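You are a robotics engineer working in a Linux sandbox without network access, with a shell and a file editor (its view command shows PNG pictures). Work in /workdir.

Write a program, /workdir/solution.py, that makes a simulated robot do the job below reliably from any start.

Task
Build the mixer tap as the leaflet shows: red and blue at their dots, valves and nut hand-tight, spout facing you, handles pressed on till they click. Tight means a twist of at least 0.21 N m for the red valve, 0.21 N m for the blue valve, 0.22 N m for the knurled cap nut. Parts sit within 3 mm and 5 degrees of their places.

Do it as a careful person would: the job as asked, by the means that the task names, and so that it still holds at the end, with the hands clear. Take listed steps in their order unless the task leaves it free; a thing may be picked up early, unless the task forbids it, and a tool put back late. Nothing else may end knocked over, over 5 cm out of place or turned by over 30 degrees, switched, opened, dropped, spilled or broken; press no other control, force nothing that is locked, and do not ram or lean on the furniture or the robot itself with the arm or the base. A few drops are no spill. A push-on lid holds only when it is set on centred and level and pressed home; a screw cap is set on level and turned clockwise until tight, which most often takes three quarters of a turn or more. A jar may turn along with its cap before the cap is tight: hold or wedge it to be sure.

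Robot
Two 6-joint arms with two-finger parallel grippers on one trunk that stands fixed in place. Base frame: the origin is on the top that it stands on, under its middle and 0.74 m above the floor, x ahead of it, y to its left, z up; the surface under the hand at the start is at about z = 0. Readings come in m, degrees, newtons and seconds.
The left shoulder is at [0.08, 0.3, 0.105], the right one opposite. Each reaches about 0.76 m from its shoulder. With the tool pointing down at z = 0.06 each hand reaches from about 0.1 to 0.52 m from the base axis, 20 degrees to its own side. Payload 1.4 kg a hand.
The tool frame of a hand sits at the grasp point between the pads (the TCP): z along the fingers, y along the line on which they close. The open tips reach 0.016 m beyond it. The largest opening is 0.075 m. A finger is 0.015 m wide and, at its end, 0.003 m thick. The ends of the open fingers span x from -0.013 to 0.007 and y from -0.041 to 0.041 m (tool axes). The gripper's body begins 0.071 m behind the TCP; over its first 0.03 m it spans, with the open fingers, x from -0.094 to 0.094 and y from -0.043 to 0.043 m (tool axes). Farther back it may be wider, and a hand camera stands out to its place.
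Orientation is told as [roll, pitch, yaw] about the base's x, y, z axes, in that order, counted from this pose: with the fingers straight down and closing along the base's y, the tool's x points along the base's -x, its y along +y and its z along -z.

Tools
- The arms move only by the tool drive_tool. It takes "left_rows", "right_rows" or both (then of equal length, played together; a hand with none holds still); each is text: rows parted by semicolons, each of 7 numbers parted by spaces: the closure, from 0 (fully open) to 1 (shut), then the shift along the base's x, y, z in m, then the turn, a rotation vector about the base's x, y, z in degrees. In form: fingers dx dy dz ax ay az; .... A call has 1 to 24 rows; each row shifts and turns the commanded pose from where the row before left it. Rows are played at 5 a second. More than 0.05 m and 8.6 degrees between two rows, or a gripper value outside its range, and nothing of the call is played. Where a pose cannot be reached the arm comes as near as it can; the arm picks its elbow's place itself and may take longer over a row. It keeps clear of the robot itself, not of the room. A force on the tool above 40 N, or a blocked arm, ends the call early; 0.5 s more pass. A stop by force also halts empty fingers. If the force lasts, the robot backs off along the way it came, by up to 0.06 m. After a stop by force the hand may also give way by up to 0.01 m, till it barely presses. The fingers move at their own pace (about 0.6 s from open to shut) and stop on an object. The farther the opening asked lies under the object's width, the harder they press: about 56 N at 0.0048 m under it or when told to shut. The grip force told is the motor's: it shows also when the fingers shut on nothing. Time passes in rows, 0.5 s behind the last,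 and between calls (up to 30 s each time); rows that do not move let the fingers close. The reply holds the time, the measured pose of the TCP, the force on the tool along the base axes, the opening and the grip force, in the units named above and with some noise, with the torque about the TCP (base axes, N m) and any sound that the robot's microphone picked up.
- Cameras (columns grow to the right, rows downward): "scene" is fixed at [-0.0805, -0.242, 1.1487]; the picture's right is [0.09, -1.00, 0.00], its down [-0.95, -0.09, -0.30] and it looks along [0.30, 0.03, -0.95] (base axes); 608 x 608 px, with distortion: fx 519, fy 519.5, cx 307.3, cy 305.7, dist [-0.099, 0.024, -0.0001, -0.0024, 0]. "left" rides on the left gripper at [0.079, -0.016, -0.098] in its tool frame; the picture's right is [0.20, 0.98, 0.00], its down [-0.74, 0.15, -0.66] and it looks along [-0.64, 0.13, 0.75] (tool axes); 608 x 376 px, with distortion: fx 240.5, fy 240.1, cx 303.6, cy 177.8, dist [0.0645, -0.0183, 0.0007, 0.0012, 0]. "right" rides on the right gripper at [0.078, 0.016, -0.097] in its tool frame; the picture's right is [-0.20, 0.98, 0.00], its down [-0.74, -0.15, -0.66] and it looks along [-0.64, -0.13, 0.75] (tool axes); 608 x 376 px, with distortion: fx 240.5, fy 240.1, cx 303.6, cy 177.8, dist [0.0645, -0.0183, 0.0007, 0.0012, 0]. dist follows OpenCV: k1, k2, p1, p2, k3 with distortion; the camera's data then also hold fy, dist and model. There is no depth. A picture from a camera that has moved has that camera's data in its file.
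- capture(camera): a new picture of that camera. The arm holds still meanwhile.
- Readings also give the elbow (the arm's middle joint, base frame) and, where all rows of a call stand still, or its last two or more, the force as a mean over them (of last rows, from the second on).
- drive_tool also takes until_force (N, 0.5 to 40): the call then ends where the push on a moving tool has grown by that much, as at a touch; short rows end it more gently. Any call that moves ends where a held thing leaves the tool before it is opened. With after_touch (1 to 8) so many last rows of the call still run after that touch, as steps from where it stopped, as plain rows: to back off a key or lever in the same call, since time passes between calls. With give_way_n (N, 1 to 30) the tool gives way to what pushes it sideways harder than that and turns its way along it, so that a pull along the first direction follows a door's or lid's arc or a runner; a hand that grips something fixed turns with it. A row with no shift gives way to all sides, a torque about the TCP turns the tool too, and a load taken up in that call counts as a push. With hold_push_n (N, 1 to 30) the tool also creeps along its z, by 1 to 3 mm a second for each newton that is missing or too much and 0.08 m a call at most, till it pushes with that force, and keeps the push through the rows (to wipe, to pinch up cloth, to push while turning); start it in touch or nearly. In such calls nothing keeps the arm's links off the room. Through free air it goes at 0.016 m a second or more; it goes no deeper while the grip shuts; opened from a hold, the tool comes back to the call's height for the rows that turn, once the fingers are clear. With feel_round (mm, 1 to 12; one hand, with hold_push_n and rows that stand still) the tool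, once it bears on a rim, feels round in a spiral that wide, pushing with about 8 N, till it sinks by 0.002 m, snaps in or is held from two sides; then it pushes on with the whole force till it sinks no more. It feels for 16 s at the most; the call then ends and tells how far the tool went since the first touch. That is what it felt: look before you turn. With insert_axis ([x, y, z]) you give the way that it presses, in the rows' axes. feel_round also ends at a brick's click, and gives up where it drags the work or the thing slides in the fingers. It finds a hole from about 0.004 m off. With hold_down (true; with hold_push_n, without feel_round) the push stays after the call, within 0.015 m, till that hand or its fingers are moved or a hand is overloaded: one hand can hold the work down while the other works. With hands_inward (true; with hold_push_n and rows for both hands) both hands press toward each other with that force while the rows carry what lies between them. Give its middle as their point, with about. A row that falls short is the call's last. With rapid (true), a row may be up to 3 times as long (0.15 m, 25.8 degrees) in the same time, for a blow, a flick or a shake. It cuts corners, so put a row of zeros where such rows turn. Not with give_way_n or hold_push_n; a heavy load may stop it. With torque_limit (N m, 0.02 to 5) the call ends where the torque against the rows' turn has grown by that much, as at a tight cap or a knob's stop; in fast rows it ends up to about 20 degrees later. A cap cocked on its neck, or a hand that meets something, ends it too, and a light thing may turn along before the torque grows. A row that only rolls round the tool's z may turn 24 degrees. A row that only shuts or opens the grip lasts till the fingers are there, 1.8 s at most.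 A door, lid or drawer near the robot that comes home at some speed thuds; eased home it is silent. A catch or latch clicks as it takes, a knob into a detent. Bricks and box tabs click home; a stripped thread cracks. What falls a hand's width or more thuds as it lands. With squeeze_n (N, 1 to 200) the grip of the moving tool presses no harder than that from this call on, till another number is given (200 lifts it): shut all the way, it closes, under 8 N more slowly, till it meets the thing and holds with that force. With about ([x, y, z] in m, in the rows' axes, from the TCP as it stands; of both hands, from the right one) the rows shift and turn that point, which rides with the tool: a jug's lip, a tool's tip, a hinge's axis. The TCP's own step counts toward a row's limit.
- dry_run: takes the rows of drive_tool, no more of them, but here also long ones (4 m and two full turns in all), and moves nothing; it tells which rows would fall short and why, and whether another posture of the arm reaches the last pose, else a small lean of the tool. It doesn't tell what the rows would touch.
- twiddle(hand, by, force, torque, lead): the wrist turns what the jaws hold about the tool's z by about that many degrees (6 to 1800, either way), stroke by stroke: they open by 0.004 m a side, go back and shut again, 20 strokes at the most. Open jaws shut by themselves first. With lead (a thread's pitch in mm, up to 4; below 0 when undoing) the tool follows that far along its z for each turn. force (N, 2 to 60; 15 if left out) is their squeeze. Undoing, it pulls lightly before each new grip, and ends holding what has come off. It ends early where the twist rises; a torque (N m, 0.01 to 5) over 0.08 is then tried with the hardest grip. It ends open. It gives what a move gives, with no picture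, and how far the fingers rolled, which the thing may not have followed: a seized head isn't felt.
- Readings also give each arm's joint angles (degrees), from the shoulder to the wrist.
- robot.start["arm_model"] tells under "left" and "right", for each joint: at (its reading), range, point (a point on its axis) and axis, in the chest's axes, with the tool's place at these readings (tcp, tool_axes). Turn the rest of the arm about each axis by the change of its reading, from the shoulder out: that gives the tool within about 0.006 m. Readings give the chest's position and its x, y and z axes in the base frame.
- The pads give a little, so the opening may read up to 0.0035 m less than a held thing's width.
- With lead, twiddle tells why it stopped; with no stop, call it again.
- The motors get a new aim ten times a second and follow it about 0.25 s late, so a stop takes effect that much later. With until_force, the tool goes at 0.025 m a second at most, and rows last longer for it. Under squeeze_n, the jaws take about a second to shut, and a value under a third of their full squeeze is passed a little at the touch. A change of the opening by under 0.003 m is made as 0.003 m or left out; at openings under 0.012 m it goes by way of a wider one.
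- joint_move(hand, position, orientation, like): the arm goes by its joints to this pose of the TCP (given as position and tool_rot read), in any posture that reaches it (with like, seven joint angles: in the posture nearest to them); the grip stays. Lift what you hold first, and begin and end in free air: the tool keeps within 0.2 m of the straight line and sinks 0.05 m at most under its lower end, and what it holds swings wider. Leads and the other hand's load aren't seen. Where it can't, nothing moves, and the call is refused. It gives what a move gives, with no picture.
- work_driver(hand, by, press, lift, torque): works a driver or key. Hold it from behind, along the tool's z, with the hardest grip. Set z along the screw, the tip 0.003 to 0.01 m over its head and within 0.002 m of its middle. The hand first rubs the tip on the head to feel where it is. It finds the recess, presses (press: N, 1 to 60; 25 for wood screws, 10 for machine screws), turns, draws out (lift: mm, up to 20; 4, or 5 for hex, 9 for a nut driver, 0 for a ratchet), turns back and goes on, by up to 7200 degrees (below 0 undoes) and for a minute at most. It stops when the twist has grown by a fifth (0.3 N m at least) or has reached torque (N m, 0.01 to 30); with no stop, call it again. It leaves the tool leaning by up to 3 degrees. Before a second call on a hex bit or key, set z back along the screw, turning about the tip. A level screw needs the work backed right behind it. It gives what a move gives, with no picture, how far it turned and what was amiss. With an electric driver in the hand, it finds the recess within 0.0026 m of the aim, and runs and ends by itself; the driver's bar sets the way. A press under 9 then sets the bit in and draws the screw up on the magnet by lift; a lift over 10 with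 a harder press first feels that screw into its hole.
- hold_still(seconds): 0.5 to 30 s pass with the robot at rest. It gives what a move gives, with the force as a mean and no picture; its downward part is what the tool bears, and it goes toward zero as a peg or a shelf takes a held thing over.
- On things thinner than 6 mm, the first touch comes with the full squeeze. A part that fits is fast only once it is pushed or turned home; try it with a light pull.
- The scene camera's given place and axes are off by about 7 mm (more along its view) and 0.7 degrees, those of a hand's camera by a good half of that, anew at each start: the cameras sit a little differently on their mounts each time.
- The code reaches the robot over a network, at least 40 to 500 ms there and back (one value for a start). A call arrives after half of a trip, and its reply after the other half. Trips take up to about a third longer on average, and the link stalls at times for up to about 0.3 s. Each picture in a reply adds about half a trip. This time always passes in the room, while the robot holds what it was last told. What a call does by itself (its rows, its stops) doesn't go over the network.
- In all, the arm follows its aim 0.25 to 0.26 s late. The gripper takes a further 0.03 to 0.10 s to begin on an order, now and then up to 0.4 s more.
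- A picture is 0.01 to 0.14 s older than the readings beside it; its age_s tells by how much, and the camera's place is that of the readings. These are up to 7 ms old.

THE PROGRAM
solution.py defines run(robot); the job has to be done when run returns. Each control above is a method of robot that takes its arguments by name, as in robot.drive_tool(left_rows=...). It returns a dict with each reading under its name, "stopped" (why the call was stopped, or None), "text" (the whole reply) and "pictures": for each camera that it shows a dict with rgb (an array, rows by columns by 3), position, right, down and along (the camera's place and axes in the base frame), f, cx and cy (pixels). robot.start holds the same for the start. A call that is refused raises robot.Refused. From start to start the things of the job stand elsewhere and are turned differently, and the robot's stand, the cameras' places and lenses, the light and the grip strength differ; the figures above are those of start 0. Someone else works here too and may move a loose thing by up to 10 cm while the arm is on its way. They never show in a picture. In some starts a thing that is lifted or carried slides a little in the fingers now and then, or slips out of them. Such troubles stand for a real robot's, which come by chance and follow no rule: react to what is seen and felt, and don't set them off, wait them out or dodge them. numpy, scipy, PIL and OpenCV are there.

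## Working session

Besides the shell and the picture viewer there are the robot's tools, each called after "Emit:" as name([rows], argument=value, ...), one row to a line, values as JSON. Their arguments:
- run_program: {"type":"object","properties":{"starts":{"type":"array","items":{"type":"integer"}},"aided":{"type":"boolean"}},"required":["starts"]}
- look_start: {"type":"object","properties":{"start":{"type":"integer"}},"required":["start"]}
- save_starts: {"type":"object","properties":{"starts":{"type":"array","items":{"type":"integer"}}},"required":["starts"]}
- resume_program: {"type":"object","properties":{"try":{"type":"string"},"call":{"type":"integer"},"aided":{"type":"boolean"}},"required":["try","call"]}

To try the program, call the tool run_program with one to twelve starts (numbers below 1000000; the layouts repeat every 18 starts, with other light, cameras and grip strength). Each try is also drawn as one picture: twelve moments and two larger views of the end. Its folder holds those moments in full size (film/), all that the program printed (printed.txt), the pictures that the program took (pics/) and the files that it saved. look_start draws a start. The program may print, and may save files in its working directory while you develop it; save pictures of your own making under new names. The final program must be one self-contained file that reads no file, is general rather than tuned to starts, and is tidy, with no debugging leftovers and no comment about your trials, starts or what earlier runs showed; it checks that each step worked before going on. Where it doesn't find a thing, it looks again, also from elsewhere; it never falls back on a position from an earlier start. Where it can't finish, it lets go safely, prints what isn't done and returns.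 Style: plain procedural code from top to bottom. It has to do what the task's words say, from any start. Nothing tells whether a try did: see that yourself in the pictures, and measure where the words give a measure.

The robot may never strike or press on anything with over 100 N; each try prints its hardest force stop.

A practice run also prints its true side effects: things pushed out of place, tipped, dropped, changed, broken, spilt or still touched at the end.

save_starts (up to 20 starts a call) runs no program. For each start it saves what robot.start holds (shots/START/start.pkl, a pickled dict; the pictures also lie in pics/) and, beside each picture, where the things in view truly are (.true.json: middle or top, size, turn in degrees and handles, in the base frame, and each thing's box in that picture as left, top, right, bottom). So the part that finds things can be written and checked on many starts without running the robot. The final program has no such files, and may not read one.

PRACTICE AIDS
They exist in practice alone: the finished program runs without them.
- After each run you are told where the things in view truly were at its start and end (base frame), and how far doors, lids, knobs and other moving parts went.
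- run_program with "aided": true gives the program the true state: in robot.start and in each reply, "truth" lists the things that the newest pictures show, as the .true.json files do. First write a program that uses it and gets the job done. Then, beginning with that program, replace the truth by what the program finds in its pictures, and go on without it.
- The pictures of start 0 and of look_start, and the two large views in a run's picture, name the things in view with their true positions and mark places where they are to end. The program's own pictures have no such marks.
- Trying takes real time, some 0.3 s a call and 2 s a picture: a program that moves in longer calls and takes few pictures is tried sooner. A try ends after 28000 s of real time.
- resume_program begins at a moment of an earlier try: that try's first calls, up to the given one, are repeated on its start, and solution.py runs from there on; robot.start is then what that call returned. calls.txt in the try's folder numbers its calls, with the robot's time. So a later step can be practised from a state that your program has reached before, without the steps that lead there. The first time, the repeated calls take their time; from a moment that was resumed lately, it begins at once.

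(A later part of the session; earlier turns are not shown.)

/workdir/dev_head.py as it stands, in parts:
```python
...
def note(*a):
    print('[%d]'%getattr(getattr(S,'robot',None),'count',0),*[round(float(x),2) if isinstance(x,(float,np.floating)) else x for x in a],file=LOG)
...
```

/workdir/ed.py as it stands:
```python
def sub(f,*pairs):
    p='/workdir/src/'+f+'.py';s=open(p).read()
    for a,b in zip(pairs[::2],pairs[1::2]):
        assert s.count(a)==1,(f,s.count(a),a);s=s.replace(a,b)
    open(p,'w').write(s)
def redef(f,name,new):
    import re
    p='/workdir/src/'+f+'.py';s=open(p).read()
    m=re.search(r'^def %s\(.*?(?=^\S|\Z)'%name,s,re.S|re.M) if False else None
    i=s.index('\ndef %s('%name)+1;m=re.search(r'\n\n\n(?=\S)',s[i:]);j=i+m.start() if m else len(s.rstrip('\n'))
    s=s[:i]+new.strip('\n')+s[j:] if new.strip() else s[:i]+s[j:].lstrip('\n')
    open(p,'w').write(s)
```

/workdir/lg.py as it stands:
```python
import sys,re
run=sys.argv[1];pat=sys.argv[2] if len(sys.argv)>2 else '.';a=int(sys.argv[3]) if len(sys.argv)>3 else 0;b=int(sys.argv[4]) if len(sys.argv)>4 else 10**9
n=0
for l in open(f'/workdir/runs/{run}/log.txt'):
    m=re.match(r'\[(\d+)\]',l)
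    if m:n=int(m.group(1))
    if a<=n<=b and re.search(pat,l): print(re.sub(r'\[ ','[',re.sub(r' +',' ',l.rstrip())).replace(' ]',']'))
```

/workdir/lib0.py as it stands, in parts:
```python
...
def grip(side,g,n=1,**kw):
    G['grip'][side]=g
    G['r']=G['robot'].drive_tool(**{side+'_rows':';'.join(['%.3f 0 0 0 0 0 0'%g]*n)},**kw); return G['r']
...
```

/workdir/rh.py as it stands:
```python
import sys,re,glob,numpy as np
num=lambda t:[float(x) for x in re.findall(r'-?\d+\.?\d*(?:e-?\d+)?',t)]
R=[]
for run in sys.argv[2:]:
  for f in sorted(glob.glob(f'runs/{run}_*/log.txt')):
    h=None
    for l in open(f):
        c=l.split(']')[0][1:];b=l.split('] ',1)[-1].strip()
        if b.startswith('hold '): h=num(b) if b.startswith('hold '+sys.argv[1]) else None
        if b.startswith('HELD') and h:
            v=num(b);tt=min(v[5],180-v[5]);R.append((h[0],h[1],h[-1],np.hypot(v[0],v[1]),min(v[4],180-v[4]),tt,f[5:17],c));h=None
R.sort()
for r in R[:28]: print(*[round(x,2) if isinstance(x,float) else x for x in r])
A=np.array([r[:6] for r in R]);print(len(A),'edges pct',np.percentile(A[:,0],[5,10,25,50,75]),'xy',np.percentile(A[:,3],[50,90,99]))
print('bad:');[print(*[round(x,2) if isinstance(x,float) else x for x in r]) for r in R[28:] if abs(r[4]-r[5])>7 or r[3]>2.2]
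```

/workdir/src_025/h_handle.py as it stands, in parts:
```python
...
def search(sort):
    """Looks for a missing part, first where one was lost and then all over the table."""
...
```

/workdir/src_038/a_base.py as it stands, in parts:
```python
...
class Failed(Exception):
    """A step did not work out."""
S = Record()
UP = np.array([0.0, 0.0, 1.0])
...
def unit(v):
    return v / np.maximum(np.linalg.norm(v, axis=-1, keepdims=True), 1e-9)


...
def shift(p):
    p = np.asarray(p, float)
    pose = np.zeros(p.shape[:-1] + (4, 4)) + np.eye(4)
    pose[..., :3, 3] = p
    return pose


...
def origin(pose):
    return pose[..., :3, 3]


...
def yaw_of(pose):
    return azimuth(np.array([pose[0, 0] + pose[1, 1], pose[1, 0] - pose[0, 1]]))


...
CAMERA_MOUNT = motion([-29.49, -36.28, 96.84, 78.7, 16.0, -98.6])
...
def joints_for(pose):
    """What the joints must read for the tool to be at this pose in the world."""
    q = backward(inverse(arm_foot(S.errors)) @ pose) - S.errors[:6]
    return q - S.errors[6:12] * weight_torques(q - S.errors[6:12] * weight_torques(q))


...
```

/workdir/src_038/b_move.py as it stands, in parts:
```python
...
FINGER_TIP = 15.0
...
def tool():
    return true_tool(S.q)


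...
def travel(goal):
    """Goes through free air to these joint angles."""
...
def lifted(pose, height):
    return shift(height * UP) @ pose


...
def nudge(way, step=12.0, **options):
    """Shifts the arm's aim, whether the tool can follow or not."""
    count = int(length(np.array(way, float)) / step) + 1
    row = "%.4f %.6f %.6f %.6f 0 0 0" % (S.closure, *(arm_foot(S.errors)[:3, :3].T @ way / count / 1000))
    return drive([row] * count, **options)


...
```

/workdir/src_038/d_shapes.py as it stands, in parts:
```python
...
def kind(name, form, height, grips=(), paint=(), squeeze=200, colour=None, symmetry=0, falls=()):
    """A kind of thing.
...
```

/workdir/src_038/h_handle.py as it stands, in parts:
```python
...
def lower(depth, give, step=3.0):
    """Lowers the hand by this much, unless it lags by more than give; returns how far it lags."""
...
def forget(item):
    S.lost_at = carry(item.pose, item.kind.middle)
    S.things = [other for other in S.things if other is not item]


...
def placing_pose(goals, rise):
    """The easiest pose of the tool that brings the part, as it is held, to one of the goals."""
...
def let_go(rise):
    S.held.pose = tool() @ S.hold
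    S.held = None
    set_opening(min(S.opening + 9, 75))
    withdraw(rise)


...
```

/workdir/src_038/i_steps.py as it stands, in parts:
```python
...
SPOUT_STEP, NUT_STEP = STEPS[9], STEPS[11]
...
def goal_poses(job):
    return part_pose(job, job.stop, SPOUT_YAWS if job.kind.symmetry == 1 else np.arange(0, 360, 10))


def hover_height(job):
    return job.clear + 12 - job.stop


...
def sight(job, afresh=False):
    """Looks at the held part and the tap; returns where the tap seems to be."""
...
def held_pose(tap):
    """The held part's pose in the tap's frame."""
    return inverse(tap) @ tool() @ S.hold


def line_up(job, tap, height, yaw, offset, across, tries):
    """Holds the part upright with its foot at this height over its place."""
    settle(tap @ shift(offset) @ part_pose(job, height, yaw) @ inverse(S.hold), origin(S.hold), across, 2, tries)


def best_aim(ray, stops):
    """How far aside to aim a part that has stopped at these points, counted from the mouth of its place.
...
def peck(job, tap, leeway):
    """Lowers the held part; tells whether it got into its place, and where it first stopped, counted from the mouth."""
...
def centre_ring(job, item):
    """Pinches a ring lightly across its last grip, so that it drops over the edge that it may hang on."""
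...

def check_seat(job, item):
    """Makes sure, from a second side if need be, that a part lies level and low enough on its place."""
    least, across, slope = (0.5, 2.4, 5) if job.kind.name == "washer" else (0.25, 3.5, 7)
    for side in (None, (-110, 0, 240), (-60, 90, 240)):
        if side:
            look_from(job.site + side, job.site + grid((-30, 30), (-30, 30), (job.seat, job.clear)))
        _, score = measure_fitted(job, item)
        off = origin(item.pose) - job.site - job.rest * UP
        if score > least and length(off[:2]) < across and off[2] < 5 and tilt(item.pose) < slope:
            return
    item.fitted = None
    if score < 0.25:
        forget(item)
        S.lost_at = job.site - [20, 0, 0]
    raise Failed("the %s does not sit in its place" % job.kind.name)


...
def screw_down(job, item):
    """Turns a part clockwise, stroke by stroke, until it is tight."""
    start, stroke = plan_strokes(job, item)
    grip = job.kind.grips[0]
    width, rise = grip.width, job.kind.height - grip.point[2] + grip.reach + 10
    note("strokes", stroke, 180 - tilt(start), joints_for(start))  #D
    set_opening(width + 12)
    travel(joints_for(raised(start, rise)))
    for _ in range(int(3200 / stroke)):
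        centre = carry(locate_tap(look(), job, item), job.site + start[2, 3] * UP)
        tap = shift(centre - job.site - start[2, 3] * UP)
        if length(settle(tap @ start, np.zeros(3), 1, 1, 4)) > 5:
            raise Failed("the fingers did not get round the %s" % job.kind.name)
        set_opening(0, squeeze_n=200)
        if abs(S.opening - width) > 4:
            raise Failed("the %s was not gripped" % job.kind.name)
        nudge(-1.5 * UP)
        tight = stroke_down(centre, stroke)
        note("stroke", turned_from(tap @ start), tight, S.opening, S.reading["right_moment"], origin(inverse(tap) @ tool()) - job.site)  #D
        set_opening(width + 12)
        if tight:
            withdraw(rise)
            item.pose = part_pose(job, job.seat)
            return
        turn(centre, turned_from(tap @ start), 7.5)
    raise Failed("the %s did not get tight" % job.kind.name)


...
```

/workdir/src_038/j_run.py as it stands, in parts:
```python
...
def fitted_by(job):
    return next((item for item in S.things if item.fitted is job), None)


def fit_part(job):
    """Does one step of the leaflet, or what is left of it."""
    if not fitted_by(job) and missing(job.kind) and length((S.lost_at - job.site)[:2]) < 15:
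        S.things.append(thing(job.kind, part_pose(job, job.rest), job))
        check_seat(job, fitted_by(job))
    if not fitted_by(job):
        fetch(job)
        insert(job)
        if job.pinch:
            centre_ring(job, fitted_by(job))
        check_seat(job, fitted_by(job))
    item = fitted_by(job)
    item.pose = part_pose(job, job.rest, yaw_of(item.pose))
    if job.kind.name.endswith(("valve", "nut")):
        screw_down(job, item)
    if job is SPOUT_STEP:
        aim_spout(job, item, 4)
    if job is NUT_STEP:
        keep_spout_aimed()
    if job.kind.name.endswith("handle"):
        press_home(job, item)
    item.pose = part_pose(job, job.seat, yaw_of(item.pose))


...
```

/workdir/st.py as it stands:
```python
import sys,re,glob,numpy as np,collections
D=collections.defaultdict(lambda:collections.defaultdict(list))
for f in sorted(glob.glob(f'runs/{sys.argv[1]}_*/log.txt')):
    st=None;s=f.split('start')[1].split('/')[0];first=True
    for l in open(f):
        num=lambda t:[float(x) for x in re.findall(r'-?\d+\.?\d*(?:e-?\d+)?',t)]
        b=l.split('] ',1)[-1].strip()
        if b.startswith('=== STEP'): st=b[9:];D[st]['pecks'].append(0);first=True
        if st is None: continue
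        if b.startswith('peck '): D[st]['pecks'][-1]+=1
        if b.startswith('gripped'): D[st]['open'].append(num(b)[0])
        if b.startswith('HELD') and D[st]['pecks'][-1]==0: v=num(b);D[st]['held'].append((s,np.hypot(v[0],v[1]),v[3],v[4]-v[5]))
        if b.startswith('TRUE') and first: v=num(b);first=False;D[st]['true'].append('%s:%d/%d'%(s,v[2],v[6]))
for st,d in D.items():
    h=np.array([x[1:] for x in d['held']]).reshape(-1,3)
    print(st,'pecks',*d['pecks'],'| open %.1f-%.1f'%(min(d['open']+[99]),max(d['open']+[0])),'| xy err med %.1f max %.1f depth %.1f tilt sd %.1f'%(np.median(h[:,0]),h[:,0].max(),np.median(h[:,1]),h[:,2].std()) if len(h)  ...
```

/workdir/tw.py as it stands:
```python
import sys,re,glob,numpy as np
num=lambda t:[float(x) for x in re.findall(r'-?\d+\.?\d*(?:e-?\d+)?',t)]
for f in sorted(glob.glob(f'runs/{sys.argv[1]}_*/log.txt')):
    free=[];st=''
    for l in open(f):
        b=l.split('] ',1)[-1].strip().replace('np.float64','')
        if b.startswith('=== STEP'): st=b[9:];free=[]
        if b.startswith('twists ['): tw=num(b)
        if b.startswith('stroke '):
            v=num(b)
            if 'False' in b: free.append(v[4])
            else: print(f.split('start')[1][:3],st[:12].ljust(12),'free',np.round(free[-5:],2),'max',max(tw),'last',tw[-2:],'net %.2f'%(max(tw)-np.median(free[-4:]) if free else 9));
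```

```bash
cd /workdir; cat > e16.py <<'EOF'
from ed import *
redef('i_steps','insert','''def enter_by_sight(job, tap, yaw, ray):
    """Lowers the held part, and tries a little aside where it meets the edge; tells whether it went in.

    A washer that is held by its wall is let go just above its seat, since a finger is in its hole.
    """
    stops = []
    while len(stops) < 12:
        offset = best_aim(ray, stops)
        if job.clear > job.entry:
            line_up(job, tap, job.entry + 5, yaw, offset, 1.5, 2)
        tap = sight(job, len(stops) % 3 == 2)
        line_up(job, tap, job.entry + (2 if S.grip.aside else 3), yaw, offset, 0.6, 6)
        note("peck", offset[0], offset[1], origin(held_pose(tap)) - job.site - job.entry * UP)  #D
        went_in, stop = (True, None) if S.grip.aside else peck(job, tap, min(0.7 * len(stops), 1.4) * job.pinch)
        if went_in:
            return True
        stops.append(stop)
    return False


def enter_by_feel(job, tap, yaw, ray):
    """The same for a part that sinks too little for the camera to tell: the pin's tip is felt first, off centre."""
    tap = sight(job)
    line_up(job, tap, job.entry + 5, yaw, 6 * unit(tool()[:3, 1] * [1, 1, 0]), 1.2, 3)
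    lag = lower(14, 8)
    note("felt tip", origin(held_pose(tap)) - job.site - job.entry * UP, lag, S.reading["right_force"])  #D
    tap = shift((held_pose(tap)[2, 3] - job.entry) / ray[2] * ray) @ tap
    stops = []
    while len(stops) < 10:
        nudge((job.entry + 4 - held_pose(tap)[2, 3] + lag) * UP)
        line_up(job, tap, job.entry + 3, yaw, best_aim(ray, stops), 0.6, 6)
        note("peck", *best_aim(ray, stops)[:2], origin(held_pose(tap)) - job.site - job.entry * UP)  #D
        lag = lower(12, 9)
        stops.append(origin(held_pose(tap)) - job.site - job.entry * UP)
        note("pecked", stops[-1], lag, S.reading["right_force"])  #D
        if stops[-1][2] < 0.75 * (job.stop - job.entry):
            return True
    return False


def insert(job):
    """Brings the held part onto its pin or into its hole, and lets it go there."""
    place = placing_pose(goal_poses(job), hover_height(job))
    yaw = yaw_of(place @ S.hold)
    travel(joints_for(lifted(place, hover_height(job))))
    tap = sight(job, True)
    line_up(job, tap, job.clear + 6, yaw, np.zeros(3), 1.5, 2)
    ray = unit(origin(tool() @ S.hold) - origin(tool() @ CAMERA_MOUNT))
    enter = enter_by_feel if job is NUT_STEP else enter_by_sight
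    if not enter(job, tap, yaw, ray):
        raise Failed("the %s did not go into its place" % job.kind.name)
    S.held.fitted = job
    let_go(max(job.clear + FINGER_TIP + 10 - tool()[2, 3], 20))
''')
sub('i_steps','''def check_seat(job, item):''','''def give_up(job, item):
    """Counts a part that is not on its place as lost, most likely before the tap."""
    forget(item)
    S.lost_at = job.site - [20, 0, 0]


def check_seat(job, item):''','''    if score < 0.25:
        forget(item)
        S.lost_at = job.site - [20, 0, 0]
''','''    if score < 0.25:
        give_up(job, item)
''','''        if abs(S.opening - width) > 4:
            raise''','''        if S.opening < width / 2:
            give_up(job, item)
        if abs(S.opening - width) > 4:
            raise''')
sub('j_run','''job.rest), job))
        check_seat(job, fitted_by(job))
''','''job.rest), job))
''','''            centre_ring(job, fitted_by(job))
        check_seat(job, fitted_by(job))
    item = fitted_by(job)
''','''            centre_ring(job, fitted_by(job))
    item = fitted_by(job)
    check_seat(job, item)
''')
EOF
python e16.py; cat t9.py; cat t14.py; cat ed.py
```

```text
def body(robot):
    if not hasattr(S,'q'): begin(robot);raise_hands();persist(get_ready)
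    if S.lost_at is None: S.lost_at=np.zeros(3)
    if not hasattr(S,'done'): persist(prepare);S.done=0;checkpoint('prep')
    while S.done<len(STEPS):
        job=STEPS[S.done];note('=== STEP',S.done,job.kind.name)
        persist(fit_part,job);S.done+=1;checkpoint('s%d'%S.done)
    persist(keep_spout_aimed);persist(park);print('all done')
exec(open('/workdir/t9.py').read().split('def body')[0])
def body(robot):
    take_reading(robot.start);S.closure=1-S.opening/75
    S.things=[i for i in S.things if i.kind.name!='washer'];S.held=None;S.tried=[]
    for p in ([-118,80.3,0],[-57.3,133.3,0]): S.things.append(thing(KINDS['washer'],shift(p),score=.8))
    for job in STEPS[:2]: note('=== STEP');persist(fit_part,job)
def sub(f,*pairs):
    p='/workdir/src/'+f+'.py';s=open(p).read()
    for a,b in zip(pairs[::2],pairs[1::2]):
        assert s.count(a)==1,(f,s.count(a),a);s=s.replace(a,b)
    open(p,'w').write(s)
def redef(f,name,new):
    import re
    p='/workdir/src/'+f+'.py';s=open(p).read()
    m=re.search(r'^def %s\(.*?(?=^\S|\Z)'%name,s,re.S|re.M) if False else None
    i=s.index('\ndef %s('%name)+1;m=re.search(r'\n\n\n(?=\S)',s[i:]);j=i+m.start() if m else len(s.rstrip('\n'))
    s=s[:i]+new.strip('\n')+s[j:] if new.strip() else s[:i]+s[j:].lstrip('\n')
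    open(p,'w').write(s)
```

```bash
cd /workdir; python st.py 038 | cut -c1-260; python tw.py 038 | cut -c1-200; python rh.py 'small ring' 038 | cut -c1-250
```

```text
0 washer pecks 3 2 1 1 1 1 1 1 1 1 1 1 | open 32.7-33.8 | xy err med 0.7 max 1.9 depth 0.9 tilt sd 0.9 | 226:84/0 227:84/0 229:84/0 230:84/0 231:84/0 232:84/0 233:84/0 234:84/0 236:84/0 238:84/0 240:84/0 242:84/0
1 washer pecks 1 2 2 2 2 1 1 1 1 2 1 1 | open 32.5-33.8 | xy err med 0.7 max 2.1 depth 0.6 tilt sd 0.6 | 226:84/0 227:84/0 229:84/0 230:84/0 231:84/0 232:84/0 233:84/0 234:84/0 236:84/0 238:84/0 240:84/0 242:84/0
2 red valve pecks 1 1 1 1 1 1 1 8 1 1 1 1 | open 28.9-29.7 | xy err med 1.1 max 5.0 depth 0.5 tilt sd 1.7 | 226:105/0 227:105/0 229:105/0 230:105/0 231:105/0 232:105/0 233:105/0 234:16/90 236:105/0 238:105/0 240:105/0 242:105/0
3 blue valve pecks 3 1 8 1 2 3 4 1 2 1 1 1 | open 28.8-29.8 | xy err med 1.1 max 3.7 depth -0.2 tilt sd 0.5 | 226:105/0 227:105/0 229:105/0 230:105/0 231:105/0 232:105/0 233:105/0 234:105/0 236:105/0 238:105/0 240:105/0 242:105/0
4 shroud pecks 1 2 1 1 2 4 2 3 1 2 1 2 | open 41.5-43.0 | xy err med 0.8 max 2.2 depth -0.7 tilt sd 0.8 | 226:86/0 227:86/0 229:86/0 230:86/0 231:86/0 232:86/0 233:86/0 234:86/0 236:86/0 238:86/0 240:86/0 242:86/0
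5 shroud pecks 1 1 1 1 2 2 1 2 1 2 3 1 | open 41.5-43.0 | xy err med 0.8 max 3.0 depth -0.4 tilt sd 0.5 | 226:23/0 227:86/0 229:86/0 230:86/0 231:86/0 232:86/0 233:86/0 234:86/0 236:86/0 238:86/0 240:86/0 242:86/0
6 small ring pecks 1 1 1 1 1 1 1 1 1 1 1 1 | open 20.3-21.2 | xy err med 1.2 max 2.8 depth 1.4 tilt sd 0.7 | 226:2/0 227:112/0 229:112/0 230:112/0 231:112/0 232:112/0 233:112/0 234:112/0 236:112/0 238:112/0 240:112/0 242:112/0
7 small ring pecks 1 5 1 1 1 2 1 1 2 1 1 1 | open 20.1-21.3 | xy err med 1.7 max 2.8 depth 1.9 tilt sd 0.9 | 226:112/0 227:112/0 229:112/0 230:112/0 231:112/0 232:2/0 233:112/0 234:112/0 236:112/0 238:112/0 240:112/0 242:112/0
8 large ring pecks 1 1 1 1 1 2 1 1 1 1 1 1 | open 36.8-37.3 | xy err med 1.1 max 1.7 depth 1.1 tilt sd 0.5 | 226:65/0 227:65/0 229:65/0 230:65/0 231:65/0 232:65/0 233:65/0 234:65/0 236:65/0 238:65/0 240:65/0 242:65/0
9 spout pecks 1 1 1 1 1 1 1 2 1 1 1 1 | open 34.1-35.4 | xy err med 1.7 max 5.4 depth 1.5 tilt sd 0.8 | 226:102/2 227:102/2 229:102/2 230:102/2 231:24/90 232:102/2 233:102/2 234:102/2 236:102/2 238:102/2 240:102/2 242:102/2
10 large ring pecks 1 1 1 1 1 1 1 1 1 1 1 1 | open 35.7-37.2 | xy err med 1.1 max 2.1 depth 0.9 tilt sd 0.5 | 226:117/2 227:117/2 229:117/2 230:117/2 231:117/2 232:117/2 233:117/2 234:117/2 236:117/2 238:117/2 240:117/2 242:117/2
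11 nut pecks 1 1 1 3 1 1 1 1 2 1 1 1 | open 32.9-34.8 | xy err med 1.1 max 2.2 depth 0.8 tilt sd 0.7 | 226:138/0 227:138/0 229:138/0 230:138/0 231:138/0 232:11/180 233:138/0 234:138/0 236:138/0 238:138/0 240:138/0 242:138/0
12 red handle pecks 2 3 1 1 1 1 1 1 1 1 2 | open 48.8-49.1 | xy err med 0.9 max 3.1 depth 1.2 tilt sd 1.8 | 226:129/0 227:129/0 229:129/0 230:129/0 231:129/0 233:129/0 234:129/0 236:129/0 238:129/0 240:129/0 242:129/0
13 blue handle pecks 1 1 1 1 2 1 2 3 1 10 1 | open 48.9-49.1 | xy err med 1.1 max 2.1 depth 0.2 tilt sd 1.2 | 226:129/0 227:129/0 229:129/0 230:129/0 231:129/0 233:129/0 234:129/0 236:129/0 238:129/0 240:14/0 242:129/0
226 2 red valve  free [0.04 0.03 0.08 0.03 0.04] max 0.57 last [0.57, 0.48] net 0.53
226 3 blue valve free [0.05 0.07 0.07 0.06 0.13] max 0.52 last [0.51, 0.52] net 0.45
226 11 nut       free [ 0.05  0.08 -0.03  0.04  0.09] max 0.63 last [0.52, 0.63] net 0.57
226 13 blue hand free [] max 0.67 last [0.67, 0.62] net 9.00
227 2 red valve  free [ 0.09  0.03  0.1  -0.03  0.16] max 0.62 last [0.62, 0.55] net 0.55
227 3 blue valve free [0.   0.01 0.04 0.09 0.1 ] max 0.74 last [0.53, 0.74] net 0.68
227 11 nut       free [0.03 0.06 0.06 0.03 0.07] max 0.61 last [0.54, 0.61] net 0.55
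227 11 nut       free [0.03 0.06 0.06 0.03 0.07] max 0.74 last [0.6, 0.74] net 0.68
229 2 red valve  free [0.05 0.11 0.09 0.05 0.1 ] max 0.63 last [0.59, 0.63] net 0.54
229 3 blue valve free [0.07 0.1  0.06 0.05 0.06] max 0.62 last [0.54, 0.62] net 0.56
229 11 nut       free [0.06 0.05 0.06 0.06 0.47] max 0.57 last [0.47, 0.57] net 0.51
230 2 red valve  free [0.06 0.02 0.03 0.07 0.  ] max 0.76 last [0.52, 0.76] net 0.73
230 3 blue valve free [0.1  0.05 0.09 0.09 0.1 ] max 0.56 last [0.56, 0.55] net 0.47
230 11 nut       free [0.08 0.07 0.08 0.03 0.47] max 0.64 last [0.47, 0.64] net 0.56
231 2 red valve  free [0.03 0.09 0.08 0.07 0.08] max 0.63 last [0.63, 0.52] net 0.55
231 3 blue valve free [0.02 0.05 0.05 0.04 0.12] max 0.51 last [0.51, 0.5] net 0.46
231 11 nut       free [0.04 0.07 0.06 0.07 0.09] max 0.69 last [0.52, 0.69] net 0.62
231 11 nut       free [0.04 0.07 0.06 0.07 0.09] max 0.73 last [0.6, 0.73] net 0.66
232 2 red valve  free [0.05 0.03 0.03 0.06 0.08] max 0.61 last [0.52, 0.61] net 0.56
232 3 blue valve free [0.05 0.07 0.05 0.05 0.1 ] max 0.65 last [0.49, 0.65] net 0.59
233 2 red valve  free [0.09 0.03 0.07 0.03 0.08] max 0.82 last [0.82, 0.76] net 0.77
233 3 blue valve free [0.08 0.04 0.04 0.06 0.04] max 0.64 last [0.64, 0.58] net 0.60
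233 11 nut       free [0.1  0.07 0.02 0.09 0.07] max 0.73 last [0.5, 0.73] net 0.66
234 2 red valve  free [0.05 0.05 0.07 0.04 0.14] max 0.73 last [0.73, 0.55] net 0.67
234 3 blue valve free [0.08 0.03 0.05 0.06 0.08] max 0.7 last [0.7, 0.54] net 0.64
234 11 nut       free [0.04 0.1  0.05 0.07 0.31] max 0.47 last [0.46, 0.47] net 0.38
234 11 nut       free [0.04 0.1  0.05 0.07 0.31] max 0.82 last [0.71, 0.82] net 0.73
236 2 red valve  free [0.02 0.04 0.04 0.04 0.09] max 0.6 last [0.6, 0.57] net 0.56
236 3 blue valve free [0.06 0.07 0.06 0.08 0.05] max 0.56 last [0.51, 0.56] net 0.50
236 11 nut       free [0.04 0.06 0.08 0.06 0.  ] max 0.78 last [0.58, 0.78] net 0.72
238 2 red valve  free [0.05 0.09 0.04 0.06 0.05] max 0.67 last [0.63, 0.67] net 0.61
238 3 blue valve free [ 0.06  0.09  0.05  0.04 -0.01] max 0.68 last [0.56, 0.68] net 0.64
238 11 nut       free [0.03 0.01 0.04 0.03 0.06] max 0.66 last [0.53, 0.66] net 0.62
240 2 red valve  free [0.03 0.07 0.   0.02 0.05] max 0.55 last [0.52, 0.55] net 0.52
240 3 blue valve free [0.07 0.03 0.03 0.1  0.16] max 0.63 last [0.63, 0.55] net 0.56
240 11 nut       free [0.07 0.02 0.05 0.06 0.1 ] max 0.59 last [0.48, 0.59] net 0.53
242 2 red valve  free [ 0.06  0.04 -0.01  0.01  0.07] max 0.47 last [0.47, 0.46] net 0.44
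242 3 blue valve free [0.05 0.04 0.04 0.03 0.1 ] max 0.68 last [0.68, 0.61] net 0.64
242 11 nut       free [0.07 0.06 0.07 0.04 0.09] max 0.54 last [0.51, 0.54] net 0.48
0.45 0.87 -4.33 1.22 0.7 1.0 038_start227 612
0.46 0.72 -2.15 1.79 1.5 3.0 038_start229 554
0.46 0.81 -0.75 1.89 0.3 1.0 038_start236 505
0.47 0.75 1.8 1.07 2.1 2.0 038_start230 509
0.48 0.8 0.59 2.84 1.3 1.0 038_start229 526
0.48 0.81 -0.27 1.49 3.6 1.0 038_start242 519
0.49 0.76 1.35 2.4 0.7 1.0 038_start229 524
0.51 0.72 -1.3 1.09 1.1 0.0 038_start231 508
0.52 0.72 6.64 2.66 0.6 1.0 038_start238 561
0.53 0.82 -1.0 2.32 11.1 23.0 038_start236 547
0.53 0.85 0.51 1.05 0.3 1.0 038_start233 522
0.54 0.81 -1.14 2.51 0.3 1.0 038_start234 630
0.55 0.84 -0.41 0.71 1.9 3.0 038_start230 511
0.55 0.88 -3.17 1.11 0.8 0.0 038_start240 505
0.55 0.89 -0.99 2.81 0.9 0.0 038_start234 628
0.55 0.91 -2.77 1.9 0.3 1.0 038_start240 507
0.56 0.76 2.03 0.46 1.6 1.0 038_start234 598
0.56 0.76 6.08 2.35 2.1 3.0 038_start238 559
0.56 0.82 1.94 0.82 0.9 1.0 038_start234 601
0.57 0.83 -1.04 0.6 1.4 1.0 038_start232 623
0.57 0.86 -1.14 2.32 1.0 1.0 038_start236 503
0.57 0.93 1.57 0.79 2.5 1.0 038_start230 538
0.58 0.88 4.84 1.09 2.5 2.0 038_start242 486
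0.59 0.84 -2.34 1.85 0.4 1.0 038_start229 556
0.6 0.83 0.9 1.2 0.3 1.0 038_start233 525
0.6 0.89 1.75 0.67 1.1 2.0 038_start230 541
0.61 0.88 -7.07 1.93 3.4 4.0 038_start231 534
0.61 0.9 -2.35 0.93 2.3 1.0 038_start240 535
79 edges pct [0.479 0.518 0.57  0.64  0.695] xy [1.37615406 2.42480522 2.81740965]
bad:
0.62 0.92 -0.77 2.79 0.8 1.0 038_start234 639
0.62 0.93 1.72 2.59 1.6 1.0 038_start229 538
0.64 0.85 0.86 2.72 1.2 1.0 038_start227 546
0.67 0.87 -1.41 2.35 1.2 1.0 038_start236 538
0.74 0.92 0.6 2.61 1.5 1.0 038_start227 536
```

```bash
cd /workdir; for r in 226 227 229 230 231 232 233 234 236 238 240 242; do echo "== $r"; python lg.py 038_start$r 'TROUBLE|stopped' | cut -c1-170 | head -12; done
```

```text
== 226
[63] TROUBLE the blue valve is no longer where it was
[327] stopped stopped in row 4 (right hand): the torque grew by the amount asked; the commanded pose is now the measured one []
[451] stopped stopped in row 3 (right hand): the torque grew by the amount asked; the commanded pose is now the measured one []
[488] TROUBLE the shroud can't be taken where it is
[578] TROUBLE the small ring sits badly in the fingers
[959] stopped stopped in row 23 (right hand): the torque grew by the amount asked; the commanded pose is now the measured one []
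[1096] stopped stopped in row 2 (right hand): the torque grew by the amount asked; the commanded pose is now the measured one []
== 227
[330] stopped stopped in row 3 (right hand): the torque grew by the amount asked; the commanded pose is now the measured one []
[428] stopped stopped in row 3 (right hand): the torque grew by the amount asked; the commanded pose is now the measured one []
[902] stopped stopped in row 4 (right hand): the torque grew by the amount asked; the commanded pose is now the measured one []
[936] stopped stopped in row 2 (right hand): the torque grew by the amount asked; the commanded pose is now the measured one []
== 229
[271] stopped stopped in row 3 (right hand): the torque grew by the amount asked; the commanded pose is now the measured one []
[430] stopped stopped in row 3 (right hand): the torque grew by the amount asked; the commanded pose is now the measured one []
[814] stopped stopped in row 7 (right hand): the torque grew by the amount asked; the commanded pose is now the measured one []
[826] stopped stopped in row 2 (right hand): the torque grew by the amount asked; the commanded pose is now the measured one []
== 230
[298] stopped stopped in row 4 (right hand): the torque grew by the amount asked; the commanded pose is now the measured one []
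[402] stopped stopped in row 3 (right hand): the torque grew by the amount asked; the commanded pose is now the measured one []
[822] stopped stopped in row 7 (right hand): the torque grew by the amount asked; the commanded pose is now the measured one []
[834] stopped stopped in row 2 (right hand): the torque grew by the amount asked; the commanded pose is now the measured one []
== 231
[275] stopped stopped in row 3 (right hand): the torque grew by the amount asked; the commanded pose is now the measured one []
[388] stopped stopped in row 3 (right hand): the torque grew by the amount asked; the commanded pose is now the measured one []
[604] TROUBLE the spout slid in the fingers
[605] stopped stopped in row 3 (right hand): the held thing left the tool; the commanded pose is now the measured one []
[662] TROUBLE the hand met something
[685] TROUBLE the hand met something
[996] stopped stopped in row 6 (right hand): the torque grew by the amount asked; the commanded pose is now the measured one []
[1024] stopped stopped in row 2 (right hand): the torque grew by the amount asked; the commanded pose is now the measured one []
== 232
[262] stopped stopped in row 4 (right hand): the torque grew by the amount asked; the commanded pose is now the measured one []
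[378] stopped stopped in row 3 (right hand): the torque grew by the amount asked; the commanded pose is now the measured one []
[555] TROUBLE the small ring sits badly in the fingers
[826] TROUBLE the nut was not gripped
[834] TROUBLE the nut was not gripped
[843] TROUBLE the nut was not gripped
[852] TROUBLE the nut was not gripped
[862] TROUBLE the nut was not gripped
[872] TROUBLE the nut was not gripped
[881] TROUBLE the nut was not gripped
[890] TROUBLE the nut was not gripped
[899] TROUBLE the nut was not gripped
== 233
[289] stopped stopped in row 4 (right hand): the torque grew by the amount asked; the commanded pose is now the measured one []
[417] stopped stopped in row 3 (right hand): the torque grew by the amount asked; the commanded pose is now the measured one []
[834] stopped stopped in row 7 (right hand): the torque grew by the amount asked; the commanded pose is now the measured one []
== 234
[195] TROUBLE the red valve is no longer where it was
[375] stopped stopped in row 3 (right hand): the torque grew by the amount asked; the commanded pose is now the measured one []
[477] stopped stopped in row 3 (right hand): the torque grew by the amount asked; the commanded pose is now the measured one []
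[896] stopped stopped in row 7 (right hand): the torque grew by the amount asked; the commanded pose is now the measured one []
[908] stopped stopped in row 2 (right hand): the torque grew by the amount asked; the commanded pose is now the measured one []
[935] stopped stopped in row 2 (right hand): the torque grew by the amount asked; the commanded pose is now the measured one []
== 236
[304] stopped stopped in row 3 (right hand): the torque grew by the amount asked; the commanded pose is now the measured one []
[414] stopped stopped in row 3 (right hand): the torque grew by the amount asked; the commanded pose is now the measured one []
[846] stopped stopped in row 5 (right hand): the torque grew by the amount asked; the commanded pose is now the measured one []
[860] stopped None ["right hand out of reach, approached as far as the arm can: row 14 (row 14: the arm would meet the robot's body; short by 0.011 m and 6.0 degrees)"]
[861] stopped None ["right hand out of reach, approached as far as the arm can: row 1 (row 1: the arm would meet the robot's body; short by 0.01 m and 5.0 degrees)"]
[861] TROUBLE the arm was stopped on its way
== 238
[306] stopped stopped in row 3 (right hand): the torque grew by the amount asked; the commanded pose is now the measured one []
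[417] stopped stopped in row 4 (right hand): the torque grew by the amount asked; the commanded pose is now the measured one []
[855] stopped stopped in row 18 (right hand): the torque grew by the amount asked; the commanded pose is now the measured one []
== 240
[299] stopped stopped in row 5 (right hand): the torque grew by the amount asked; the commanded pose is now the measured one []
[394] stopped stopped in row 3 (right hand): the torque grew by the amount asked; the commanded pose is now the measured one []
[801] stopped stopped in row 3 (right hand): the torque grew by the amount asked; the commanded pose is now the measured one []
[858] TROUBLE the blue handle is no longer where it was
== 242
[278] stopped stopped in row 4 (right hand): the torque grew by the amount asked; the commanded pose is now the measured one []
[382] stopped stopped in row 3 (right hand): the torque grew by the amount asked; the commanded pose is now the measured one []
[817] stopped stopped in row 6 (right hand): the torque grew by the amount asked; the commanded pose is now the measured one []
```

```bash
cd /workdir; python - <<'EOF'
import re
def show(run,step):
    on=False
    for l in open(f'runs/{run}/log.txt'):
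        if '=== STEP' in l: on=(' STEP %d '%step) in l
        if on and re.search(r'peck|HELD|TROUBLE|inserted|fitted|take |hold ',l): print(l.rstrip()[:170])
show('038_start240',13);print();show('038_start229',3)
EOF
```

```text
[855] take blue handle lean 25 cost 2.13 [ 0.  0. 21.] 50 6 5.5 slack 0 [-70.42 -18.41 142.22  31.9   81.55 -14.41]
[858] TROUBLE the blue handle is no longer where it was
[896] take blue handle lean 50 cost 8.69 [ 0.  0. 21.] 50 6 3.0 slack 0 [-61.8  -18.72 155.42  -6.61  82.55  -3.08]
[907] hold blue handle 0.55 0.68 0.0 [-0.85 -2.31 -0.15 -0.48 -0.12  1.39] 49.0 bank 0.08
[909] hold blue handle 0.58 0.79 0.0 [-0.77  1.14 -0.88 -0.12 -0.33  0.63] 49.0 bank 0.89
[909]    HELD est-true [-1.65 -0.73  0.7 ] along ray -1.6 tilt 1.6 true 2
[911] hold blue handle 0.63 0.81 0 [-0.77  0.05  0.04 -0.01  0.11  0.08] 49.0 bank 0.79
[911]    HELD est-true [-1.64  0.09  0.2 ] along ray -1.7 tilt 0.4 true 1
[912] peck 0.0 0.0 [0.03 0.29 3.71]
[916] pecked [-0.18 -1.3  -1.33] inside -6
[918] hold blue handle 0.55 0.73 0.0 [ 0.71 -0.29  0.04 -0.01 -0.09 -0.56] 49.0 bank 0.8
[918]    HELD est-true [-2.18 -0.03 -0.08] along ray -2.1 tilt 0.6 true 2
[919] peck 0.5 0.0 [ 0.31 -0.43  3.71]
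[923] pecked [ 3.89 -0.65 -0.2 ] inside -6
[925] hold blue handle 0.56 0.77 0 [-0.28  0.62 -0.28 -0.01  0.06 -0.12] 49.0 bank 1.06
[925]    HELD est-true [-2.13  0.08  0.54] along ray -2.2 tilt 0.8 true 2
[927] peck -0.5 0.5 [-0.84  1.04  3.38]
[930] pecked [-0.58  0.22 -0.62] inside -6
[932] hold blue handle 0.56 0.8 0 [ 0.48 -0.04 -0.3   0.01  0.   -0.32] 49.0 bank 1.39
[932]    HELD est-true [-1.85 -0.65 -0.08] along ray -1.7 tilt 0.4 true 1
[933] peck 1.5 0.0 [1.73 0.48 3.34]
[936] pecked [ 5.42 -0.49 -0.33] inside -6
[938] hold blue handle 0.58 0.76 0 [-0.22  0.21 -0.06 -0.02  0.05  0.41] 49.0 bank 1.43
[938]    HELD est-true [-2.24 -0.78 -0.25] along ray -2.0 tilt 0.3 true 1
[942] peck 1.5 0.0 [ 1.15 -0.72  3.3 ]
[945] pecked [ 4.32 -0.51  0.04] inside -6
[947] hold blue handle 0.57 0.76 0.0 [-0.49 -0.01  0.34 -0.06 -0.01 -0.15] 49.0 bank 1.06
[947]    HELD est-true [-2.39 -0.05 -0.26] along ray -2.3 tilt 0.0 true 1
[949] peck -2.0 0.5 [-1.82  0.77  4.24]
[953] pecked [-1.32 -0.42 -1.54] inside -6
[955] hold blue handle 0.54 0.75 0 [ 0.5  -0.2   0.19  0.01 -0.09  0.16] 49.0 bank 0.9
[955]    HELD est-true [-1.98 -0.54 -0.27] along ray -1.8 tilt 0.5 true 1
[959] peck 1.5 0.0 [ 1.83 -0.17  4.27]
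[963] pecked [ 4.41 -0.04 -0.37] inside -6
[965] hold blue handle 0.6 0.77 0 [-0.02 -0.07 -0.36  0.02 -0.05 -0.04] 49.0 bank 1.26
[965]    HELD est-true [-1.7  -1.05 -0.18] along ray -1.5 tilt 0.4 true 1
[967] peck 1.5 0.0 [ 1.5  -0.08  2.9 ]
[970] pecked [ 2.86 -0.93 -0.12] inside -6
[972] hold blue handle 0.57 0.76 0 [ 0.29  0.03  0.24  0.04  0.09 -0.06] 49.0 bank 1.04
[972]    HELD est-true [-1.97 -0.4   0.57] along ray -1.9 tilt 0.4 true 2
[974] peck 1.0 0.5 [0.94 0.89 3.79]
[977] pecked [ 3.64 -0.11  0.42] inside -6
[979] hold blue handle 0.57 0.78 0 [-0.71 -0.14  0.2  -0.02  0.05  0.4 ] 49.0 bank 0.79
[979]    HELD est-true [-2.12 -0.2  -0.16] along ray -2.0 tilt 0.5 true 2
[981] peck -3.0 0.5 [-2.85 -0.05  3.73]
[986] pecked [-2.18  0.2  -8.36] inside -6
[989] hold blue handle 0.58 0.79 0 [ 0.47 -0.06 -0.52  0.02 -0.04 -0.6 ] 49.0 bank 1.35
[989]    HELD est-true [-0.82 -0.94 -0.01] along ray -0.7 tilt 0.4 true 1
[989] inserted [ -0.78  -1.03 117.  ] 0.41 lag 2.71
[992] fitted blue handle 0.49 0.74 1.0 [-0.03 -1.25  0.01] tilt 0.89 yaw 87.5
[1009] fitted spout 0.61 0.76 0.59 [ 0.11  0.01 -3.4 ] tilt 0.14 yaw 178.49

[279] take blue valve lean -45 cost 6.93 [ 0.  0. 26.] 30 5 5.5 slack 0 [-33.14  24.64 103.38  50.91  46.89 -87.75]
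[289] hold blue valve 0.69 0.88 0 [ 0.03 -0.09  0.   -0.58  0.08  0.2 ] 29.1 bank 0.03
[292] hold blue valve 0.7 0.89 0 [ 0.41 -0.23  0.07  0.   -0.2   0.07] 29.1 bank 0.44
[292]    HELD est-true [ 0.29 -1.19 -2.19] along ray 1.9 tilt 1.0 true 1
[295] hold blue valve 0.71 0.9 0 [-0.18 -0.71 -0.03 -0.16  0.08 -0.22] 29.1 bank 0.26
[295]    HELD est-true [-0.09 -0.32 -1.84] along ray 1.7 tilt 0.7 true 1
[297] peck 0.0 0.0 [-0.08  0.01  2.88]
[301] pecked [ 0.85  0.39 -3.34] inside -6.0
[303] hold blue valve 0.71 0.89 0 [-0.1  -0.35 -0.02 -0.07  0.03 -0.27] 29.1 bank 0.16
[303]    HELD est-true [-0.2  -0.66 -1.22] along ray 1.0 tilt 0.6 true 0
[305] peck -0.5 0.0 [-0.46 -0.38  4.18]
[310] pecked [ 1.25 -0.72 -3.13] inside -6.0
[312] hold blue valve 0.7 0.9 0 [-0.08 -0.05 -0.02  0.03  0.01  0.16] 29.1 bank 0.08
[312]    HELD est-true [ 0.19 -0.67 -0.92] along ray 0.7 tilt 0.3 true 1
[314] peck -0.5 0.5 [-0.05  0.04  4.12]
[318] pecked [ 1.3  -0.81 -2.77] inside -6.0
[320] hold blue valve 0.71 0.96 0 [ 0.12 -0.41  0.02 -0.02 -0.07  0.1 ] 29.1 bank 0.2
[320]    HELD est-true [ 0.37 -0.41 -0.62] along ray 0.5 tilt 0.7 true 0
[321] peck -0.5 0.5 [-0.36  0.33  3.23]
[325] pecked [ 1.27 -0.93 -2.69] inside -6.0
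[327] hold blue valve 0.69 0.91 0 [ 0.09 -0.1   0.02  0.01 -0.04 -0.3 ] 29.1 bank 0.29
[327]    HELD est-true [-0.01 -1.75 -0.5 ] along ray 0.1 tilt 0.1 true 1
[329] peck -0.5 0.5 [-0.19  0.28  4.  ]
[333] pecked [ 0.85 -0.9  -1.45] inside -6.0
[335] hold blue valve 0.71 0.93 0 [-0.04  0.09 -0.01  0.04 -0.01  0.54] 29.1 bank 0.26
[335]    HELD est-true [ 0.   -0.65 -1.62] along ray 1.4 tilt 0.4 true 1
[336] peck -1.0 0.5 [-0.92  0.37  4.16]
[340] pecked [ 1.08 -0.69 -1.89] inside -6.0
[342] hold blue valve 0.71 0.92 0 [-0.18 -0.09 -0.04  0.01  0.03  0.01] 29.1 bank 0.08
[342]    HELD est-true [ 0.48 -1.11 -0.78] along ray 0.5 tilt 0.2 true 1
[346] peck -1.0 0.5 [-1.65  0.22  1.36]
[349] pecked [-0.12  1.97 -0.97] inside -6.0
[351] hold blue valve 0.7 0.91 0 [ 0.05  0.2   0.01  0.07 -0.07 -0.19] 29.1 bank 0.13
[351]    HELD est-true [ 0.28 -0.98 -0.35] along ray 0.1 tilt 1.3 true 2
[354] peck -1.0 0.0 [-0.93 -0.7   3.81]
[359] pecked [ 0.02 -0.74 -9.33] inside -6.0
[363] hold blue valve 0.72 0.87 0 [0.19 0.37 0.04 0.2  0.25 0.93] 29.1 bank 0.33
[363]    HELD est-true [ 0.58 -0.58 -1.3 ] along ray 1.1 tilt 0.6 true 0
[363] inserted [ 0.7  -0.27 72.7 ] 0.62 lag 8.41
[367] fitted blue valve 0.66 0.9 1.0 [-0.23 -1.25  5.57] tilt 0.79 yaw 59.67
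```

```bash
cd /workdir; cat > dr.py <<'EOF'
import re,glob,numpy as np
V=lambda s:np.array(s.split(),float)
seqs=[];first={}
for d in sorted(glob.glob('runs/03*_start*')):
    try: L=open(d+'/log.txt').read().split('\n')
    except: continue
    cur=[];kind=''
    for l in L:
        m=re.search(r'\] take (\w+ ?\w*) lean',l)
        if m:
            if cur: seqs.append((d,kind,cur))
            cur=[];kind=m[1]
        m=re.search(r'\] peck (\S+) (\S+) \[(.*?)\]',l)
        if m: aim=np.array([float(m[1]),float(m[2])]);got=V(m[3])
        m=re.search(r'\] pecked \[(.*?)\]',l)
        if m: cur.append((aim,got,V(m[1])))
    if cur: seqs.append((d,kind,cur))
print(len(seqs),np.bincount([len(s[2]) for s in seqs]))
for name,f in (('stop-aim',lambda p:p[2][:2]-p[0]),('stop-got',lambda p:p[2][:2]-p[1][:2])):
  for k in (0.5,1,2,1e9):
    e=[]
    for d,kind,s in seqs:
        D=np.array([f(p) for p in s])
        for i in range(1,len(s)):
            if s[i][2][2]>-5: e.append(s[i][2][:2]-s[i][0]-D[:i].sum(0)/(i+k))
    print(name,k,len(e),np.sqrt((np.array(e)**2).sum(1).mean()))
for d,kind,s in seqs:
    if len(s)>5: print(d,kind,len(s))
EOF
python dr.py
```

```text
652 [  0 503  95  25  12   3   0   2   3   2   1   0   6]
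stop-aim 0.5 194 1.2799586277855417
stop-aim 1 194 1.2624561582089013
stop-aim 2 194 1.2667531657023232
stop-aim 1000000000.0 194 1.4914031977978877
stop-got 0.5 194 1.311486813557494
stop-got 1 194 1.2984469301630905
stop-got 2 194 1.3051800471341575
stop-got 1000000000.0 194 1.4914031983640403
runs/030_start54 shroud 7
runs/031_start58 shroud 12
runs/031_start61 shroud 9
runs/031_start65 shroud 9
runs/031_start65 shroud 12
runs/032_start54 spout 12
runs/032_start58 shroud 12
runs/032_start61 washer 12
runs/036_start204 blue handle 12
runs/036_start210 red handle 8
runs/036_start213 nut 7
runs/038_start229 blue valve 8
runs/038_start234 red valve 8
runs/038_start240 blue handle 10
```

```bash
cd /workdir; python lg.py 038_start231 '.' 596 700 | grep -v "settle\|lower" | cut -c1-200; python lg.py 038_start231 'settle' 655 686 | cut -c1-120;  python lg.py 038_start236 '.' 846 875 | cut -c1-200
```

```text
[597] inspect spout 0.49 0.49 0.55 0.82 [-0.13 -0.31 0.22 2.98 -1.97 1.56]
[601] gripped 34.1 58.5 [1.43 -0.26 2.25]
[604] TROUBLE the spout slid in the fingers
[605] stopped stopped in row 3 (right hand): the held thing left the tool; the commanded pose is now the measured one []
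[640] slab (8, 215) 0.74 [0. 0. 1. 210. 24. 0.]
[640] slab (135, 62.5) 0.92 [0. 0. 17. -58. 196. 0.]
[640] slab (100, 35) 0.34 [0. 0. -90. -286. 50. 0.]
[640] candidate spout 0.24 [0.01 -0.08 99.18 64.56 -1.14 0.01]
[640] candidate spout 0.2 [-0.09 -0.06 -79.86 75.54 57.26 -0.]
[640] candidate spout 0.2 [0.15 0. -73.63 83.99 52.32 0.]
[640] candidate spout 0.18 [0.08 0.03 83.88 67.38 -4.59 -0.01]
[640] candidate spout 0.16 [0.03 -0.01 118.23 100.44 -14.74 -0.]
[640] candidate spout 0.13 [0.29 0.26 104.66 60.37 243.12 0.01]
[640] candidate spout 0.05 [-0.02 -0.12 -143.07 -87.56 105.84 -0.02]
[640] candidate spout 0.62 [-76.64 -54.56 58.38 101.92 -50.77 24.01]
[640] candidate spout 0.61 [-78.34 -54.03 59.48 102.09 -50.75 24.17]
[640] candidate spout 0.55 [-81.34 -50.2 60.05 102. -53.17 21.91]
[640] candidate spout 0.46 [-79.4 -52.32 56.63 101.91 -54.38 20.94]
[640] candidate spout 0.38 [-82.37 -53.11 65.86 105.66 -39.68 20.15]
[640] candidate spout 0.3 [-51.28 -25.09 62.06 95.17 -53.86 13.54]
[640] candidate spout 0.3 [-48.52 -32.32 82.4 103.42 -46.35 13.53]
[640] polished 92.21 [-80.97 -55.6 59.58 101.87 -50.18 28.89]
[640] found spout 0.62 0.62 [-80.97 -55.6 59.58 101.87 -50.18 28.89]
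[640] TRUE [81. 12. 24.] est-true [-0.16 0.14 -0.91] tilt 90 yaw -106.0
[645] take spout lean -90 cost 34.38 [0. 0. 39.] 35.5 7 5.5 slack 0 [-23.06 32.54 85.03 63.31 68.44 -9.46]
[648] inspect spout 0.58 0.61 0.67 0.91 [0.59 2.67 -0.51 -0.28 -0.12 -0.18]
[651] inspect spout 0.55 0.58 0.74 0.87 [0.19 1.61 0.03 -0.27 1.27 0.21]
[662] TROUBLE the hand met something
[670] take spout lean -90 cost 36.36 [0. 0. 39.] 35.5 7 5.5 slack 0 [-22.82 36.29 79.52 69.09 68.84 -8.65]
[673] inspect spout 0.67 0.7 0.79 0.87 [0.09 0.09 0.08 -0.72 -1.14 0.01]
[675] inspect spout 0.59 0.62 0.77 0.85 [0.3 0.57 0.02 -0.45 -0.26 0.49]
[685] TROUBLE the hand met something
[693] take spout lean -90 cost 40.06 [0. 0. 39.] 35.5 7 5.5 slack 0 [-23.01 36.94 78.47 70.34 68.94 -8.96]
[696] inspect spout 0.67 0.7 0.78 0.95 [0.01 -0.27 0.07 0.69 -0.21 0.01]
[698] inspect spout 0.62 0.66 0.76 0.9 [0.08 0.69 0.12 -0.1 1.06 0.3]
[655] settle [2.25 -0.72 4.59] [0.9, -1.7, 8.2]
[656] settle [2.24 -1. 3.78] [-1.0, -0.7, 10.6]
[657] settle [2.31 -0.97 3.46] [-0.9, -0.1, 10.6]
[658] settle [2.29 -1.06 3.25] [0.3, -0.8, 13.4]
[659] settle [2.18 -1.15 2.74] [-0.8, -1.7, 15.9]
[660] settle [2.53 -1.58 2.17] [0.0, 0.2, 16.6]
[661] settle [2.57 -1.18 1.99] [1.0, -2.5, 19.4]
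[674] settle [-1.11 0.55 -1.71] [-0.7, 1.1, 0.7]
[676] settle [1.99 -0.61 3.89] [-2.1, 0.5, 2.7]
[677] settle [2.33 -0.04 7.52] [-1.1, -0.1, 5.6]
[678] settle [2.89 -0.96 5.92] [0.1, -1.7, 5.8]
[679] settle [2.77 -0.64 5.12] [1.9, -1.2, 9.6]
[680] settle [2.58 -0.66 4.02] [-0.3, -0.9, 12.2]
[681] settle [2.99 -1.16 3.12] [0.3, -1.5, 14.1]
[682] settle [2.41 -1.83 3.08] [-0.6, 0.1, 14.5]
[683] settle [2.29 -1.64 2.67] [-1.3, -0.2, 16.8]
[684] settle [2.56 -1.46 2.21] [0.4, -2.4, 18.7]
[846] stopped stopped in row 5 (right hand): the torque grew by the amount asked; the commanded pose is now the measured one []
[852] twists [0.0, 0.17, 0.35, 0.53, 0.45, 0.58, 0.78]
[852] stroke 31.13 True 32.9 [0.07, 0.29, 0.78] [0.4 -0.79 142.08]
[857] tap 0.84 339 [-0.16 0.35 -0.16 0.58 0.8 -0.58]
[857] fitted spout 0.64 0.75 0.6 [-0.08 -0.7 -3.44] tilt 0.51 yaw 179.64
[857] TRUE [-55. 0. 103.] est-true [0.89 -0.02 -1.78] tilt 0 yaw -91.0
[857] checkpoint s12
[857] === STEP 12 red handle
[858] take red handle lean 15 cost 2.51 [0. 0. 21.] 50 6 5.5 slack 0 [-43.53 -25.3 144.62 49.58 80.26 -42.2]
[860] stopped None ["right hand out of reach, approached as far as the arm can: row 14 (row 14: the arm would meet the robot's body; short by 0.011 m and 6.0 degrees)"]
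[861] stopped None ["right hand out of reach, approached as far as the arm can: row 1 (row 1: the arm would meet the robot's body; short by 0.01 m and 5.0 degrees)"]
[861] TROUBLE the arm was stopped on its way
[862] take red handle lean 15 cost 2.53 [0. 0. 21.] 50 6 5.5 slack 0 [-42.35 -24.94 144.39 50.39 101.61 47.]
[865] inspect red handle 0.5 0.5 0.76 1.0 [-0.01 0.01 0.69 0.67 -0.54 0.26]
[866] settle [-0.01 -0.19 -0.48] [0.8, -1.1, 0.5]
[867] inspect red handle 0.46 0.46 0.76 1.0 [0.02 -0.05 -0.49 0.47 0.45 -0.04]
[868] settle [0. 0.34 0.48] [0.5, -1.0, -0.1]
[869] settle [-0.85 0.78 -0.07] [-0.3, -1.1, 0.0]
[870] gripped 49.0 53.2 [-0.26 0.85 9.13]
[872] hold red handle 0.61 0.85 0 [0.83 -1.75 1.92 -0.13 0.01 0.6] 49.0 bank -0.93
[874] tap 0.73 612 [-0.15 -0.13 -0.14 0.14 -0.06 -0.21]
[874] hold red handle 0.58 0.82 0 [0.57 -0.46 0.26 -0.04 0.05 0.36] 49.0 bank -0.75
[874] HELD est-true [0.75 -0.16 -0.89] along ray 1.2 tilt 1.0 true 1
[875] settle [0.06 -0.33 0.8] [0.7, 0.6, 1.5]
```

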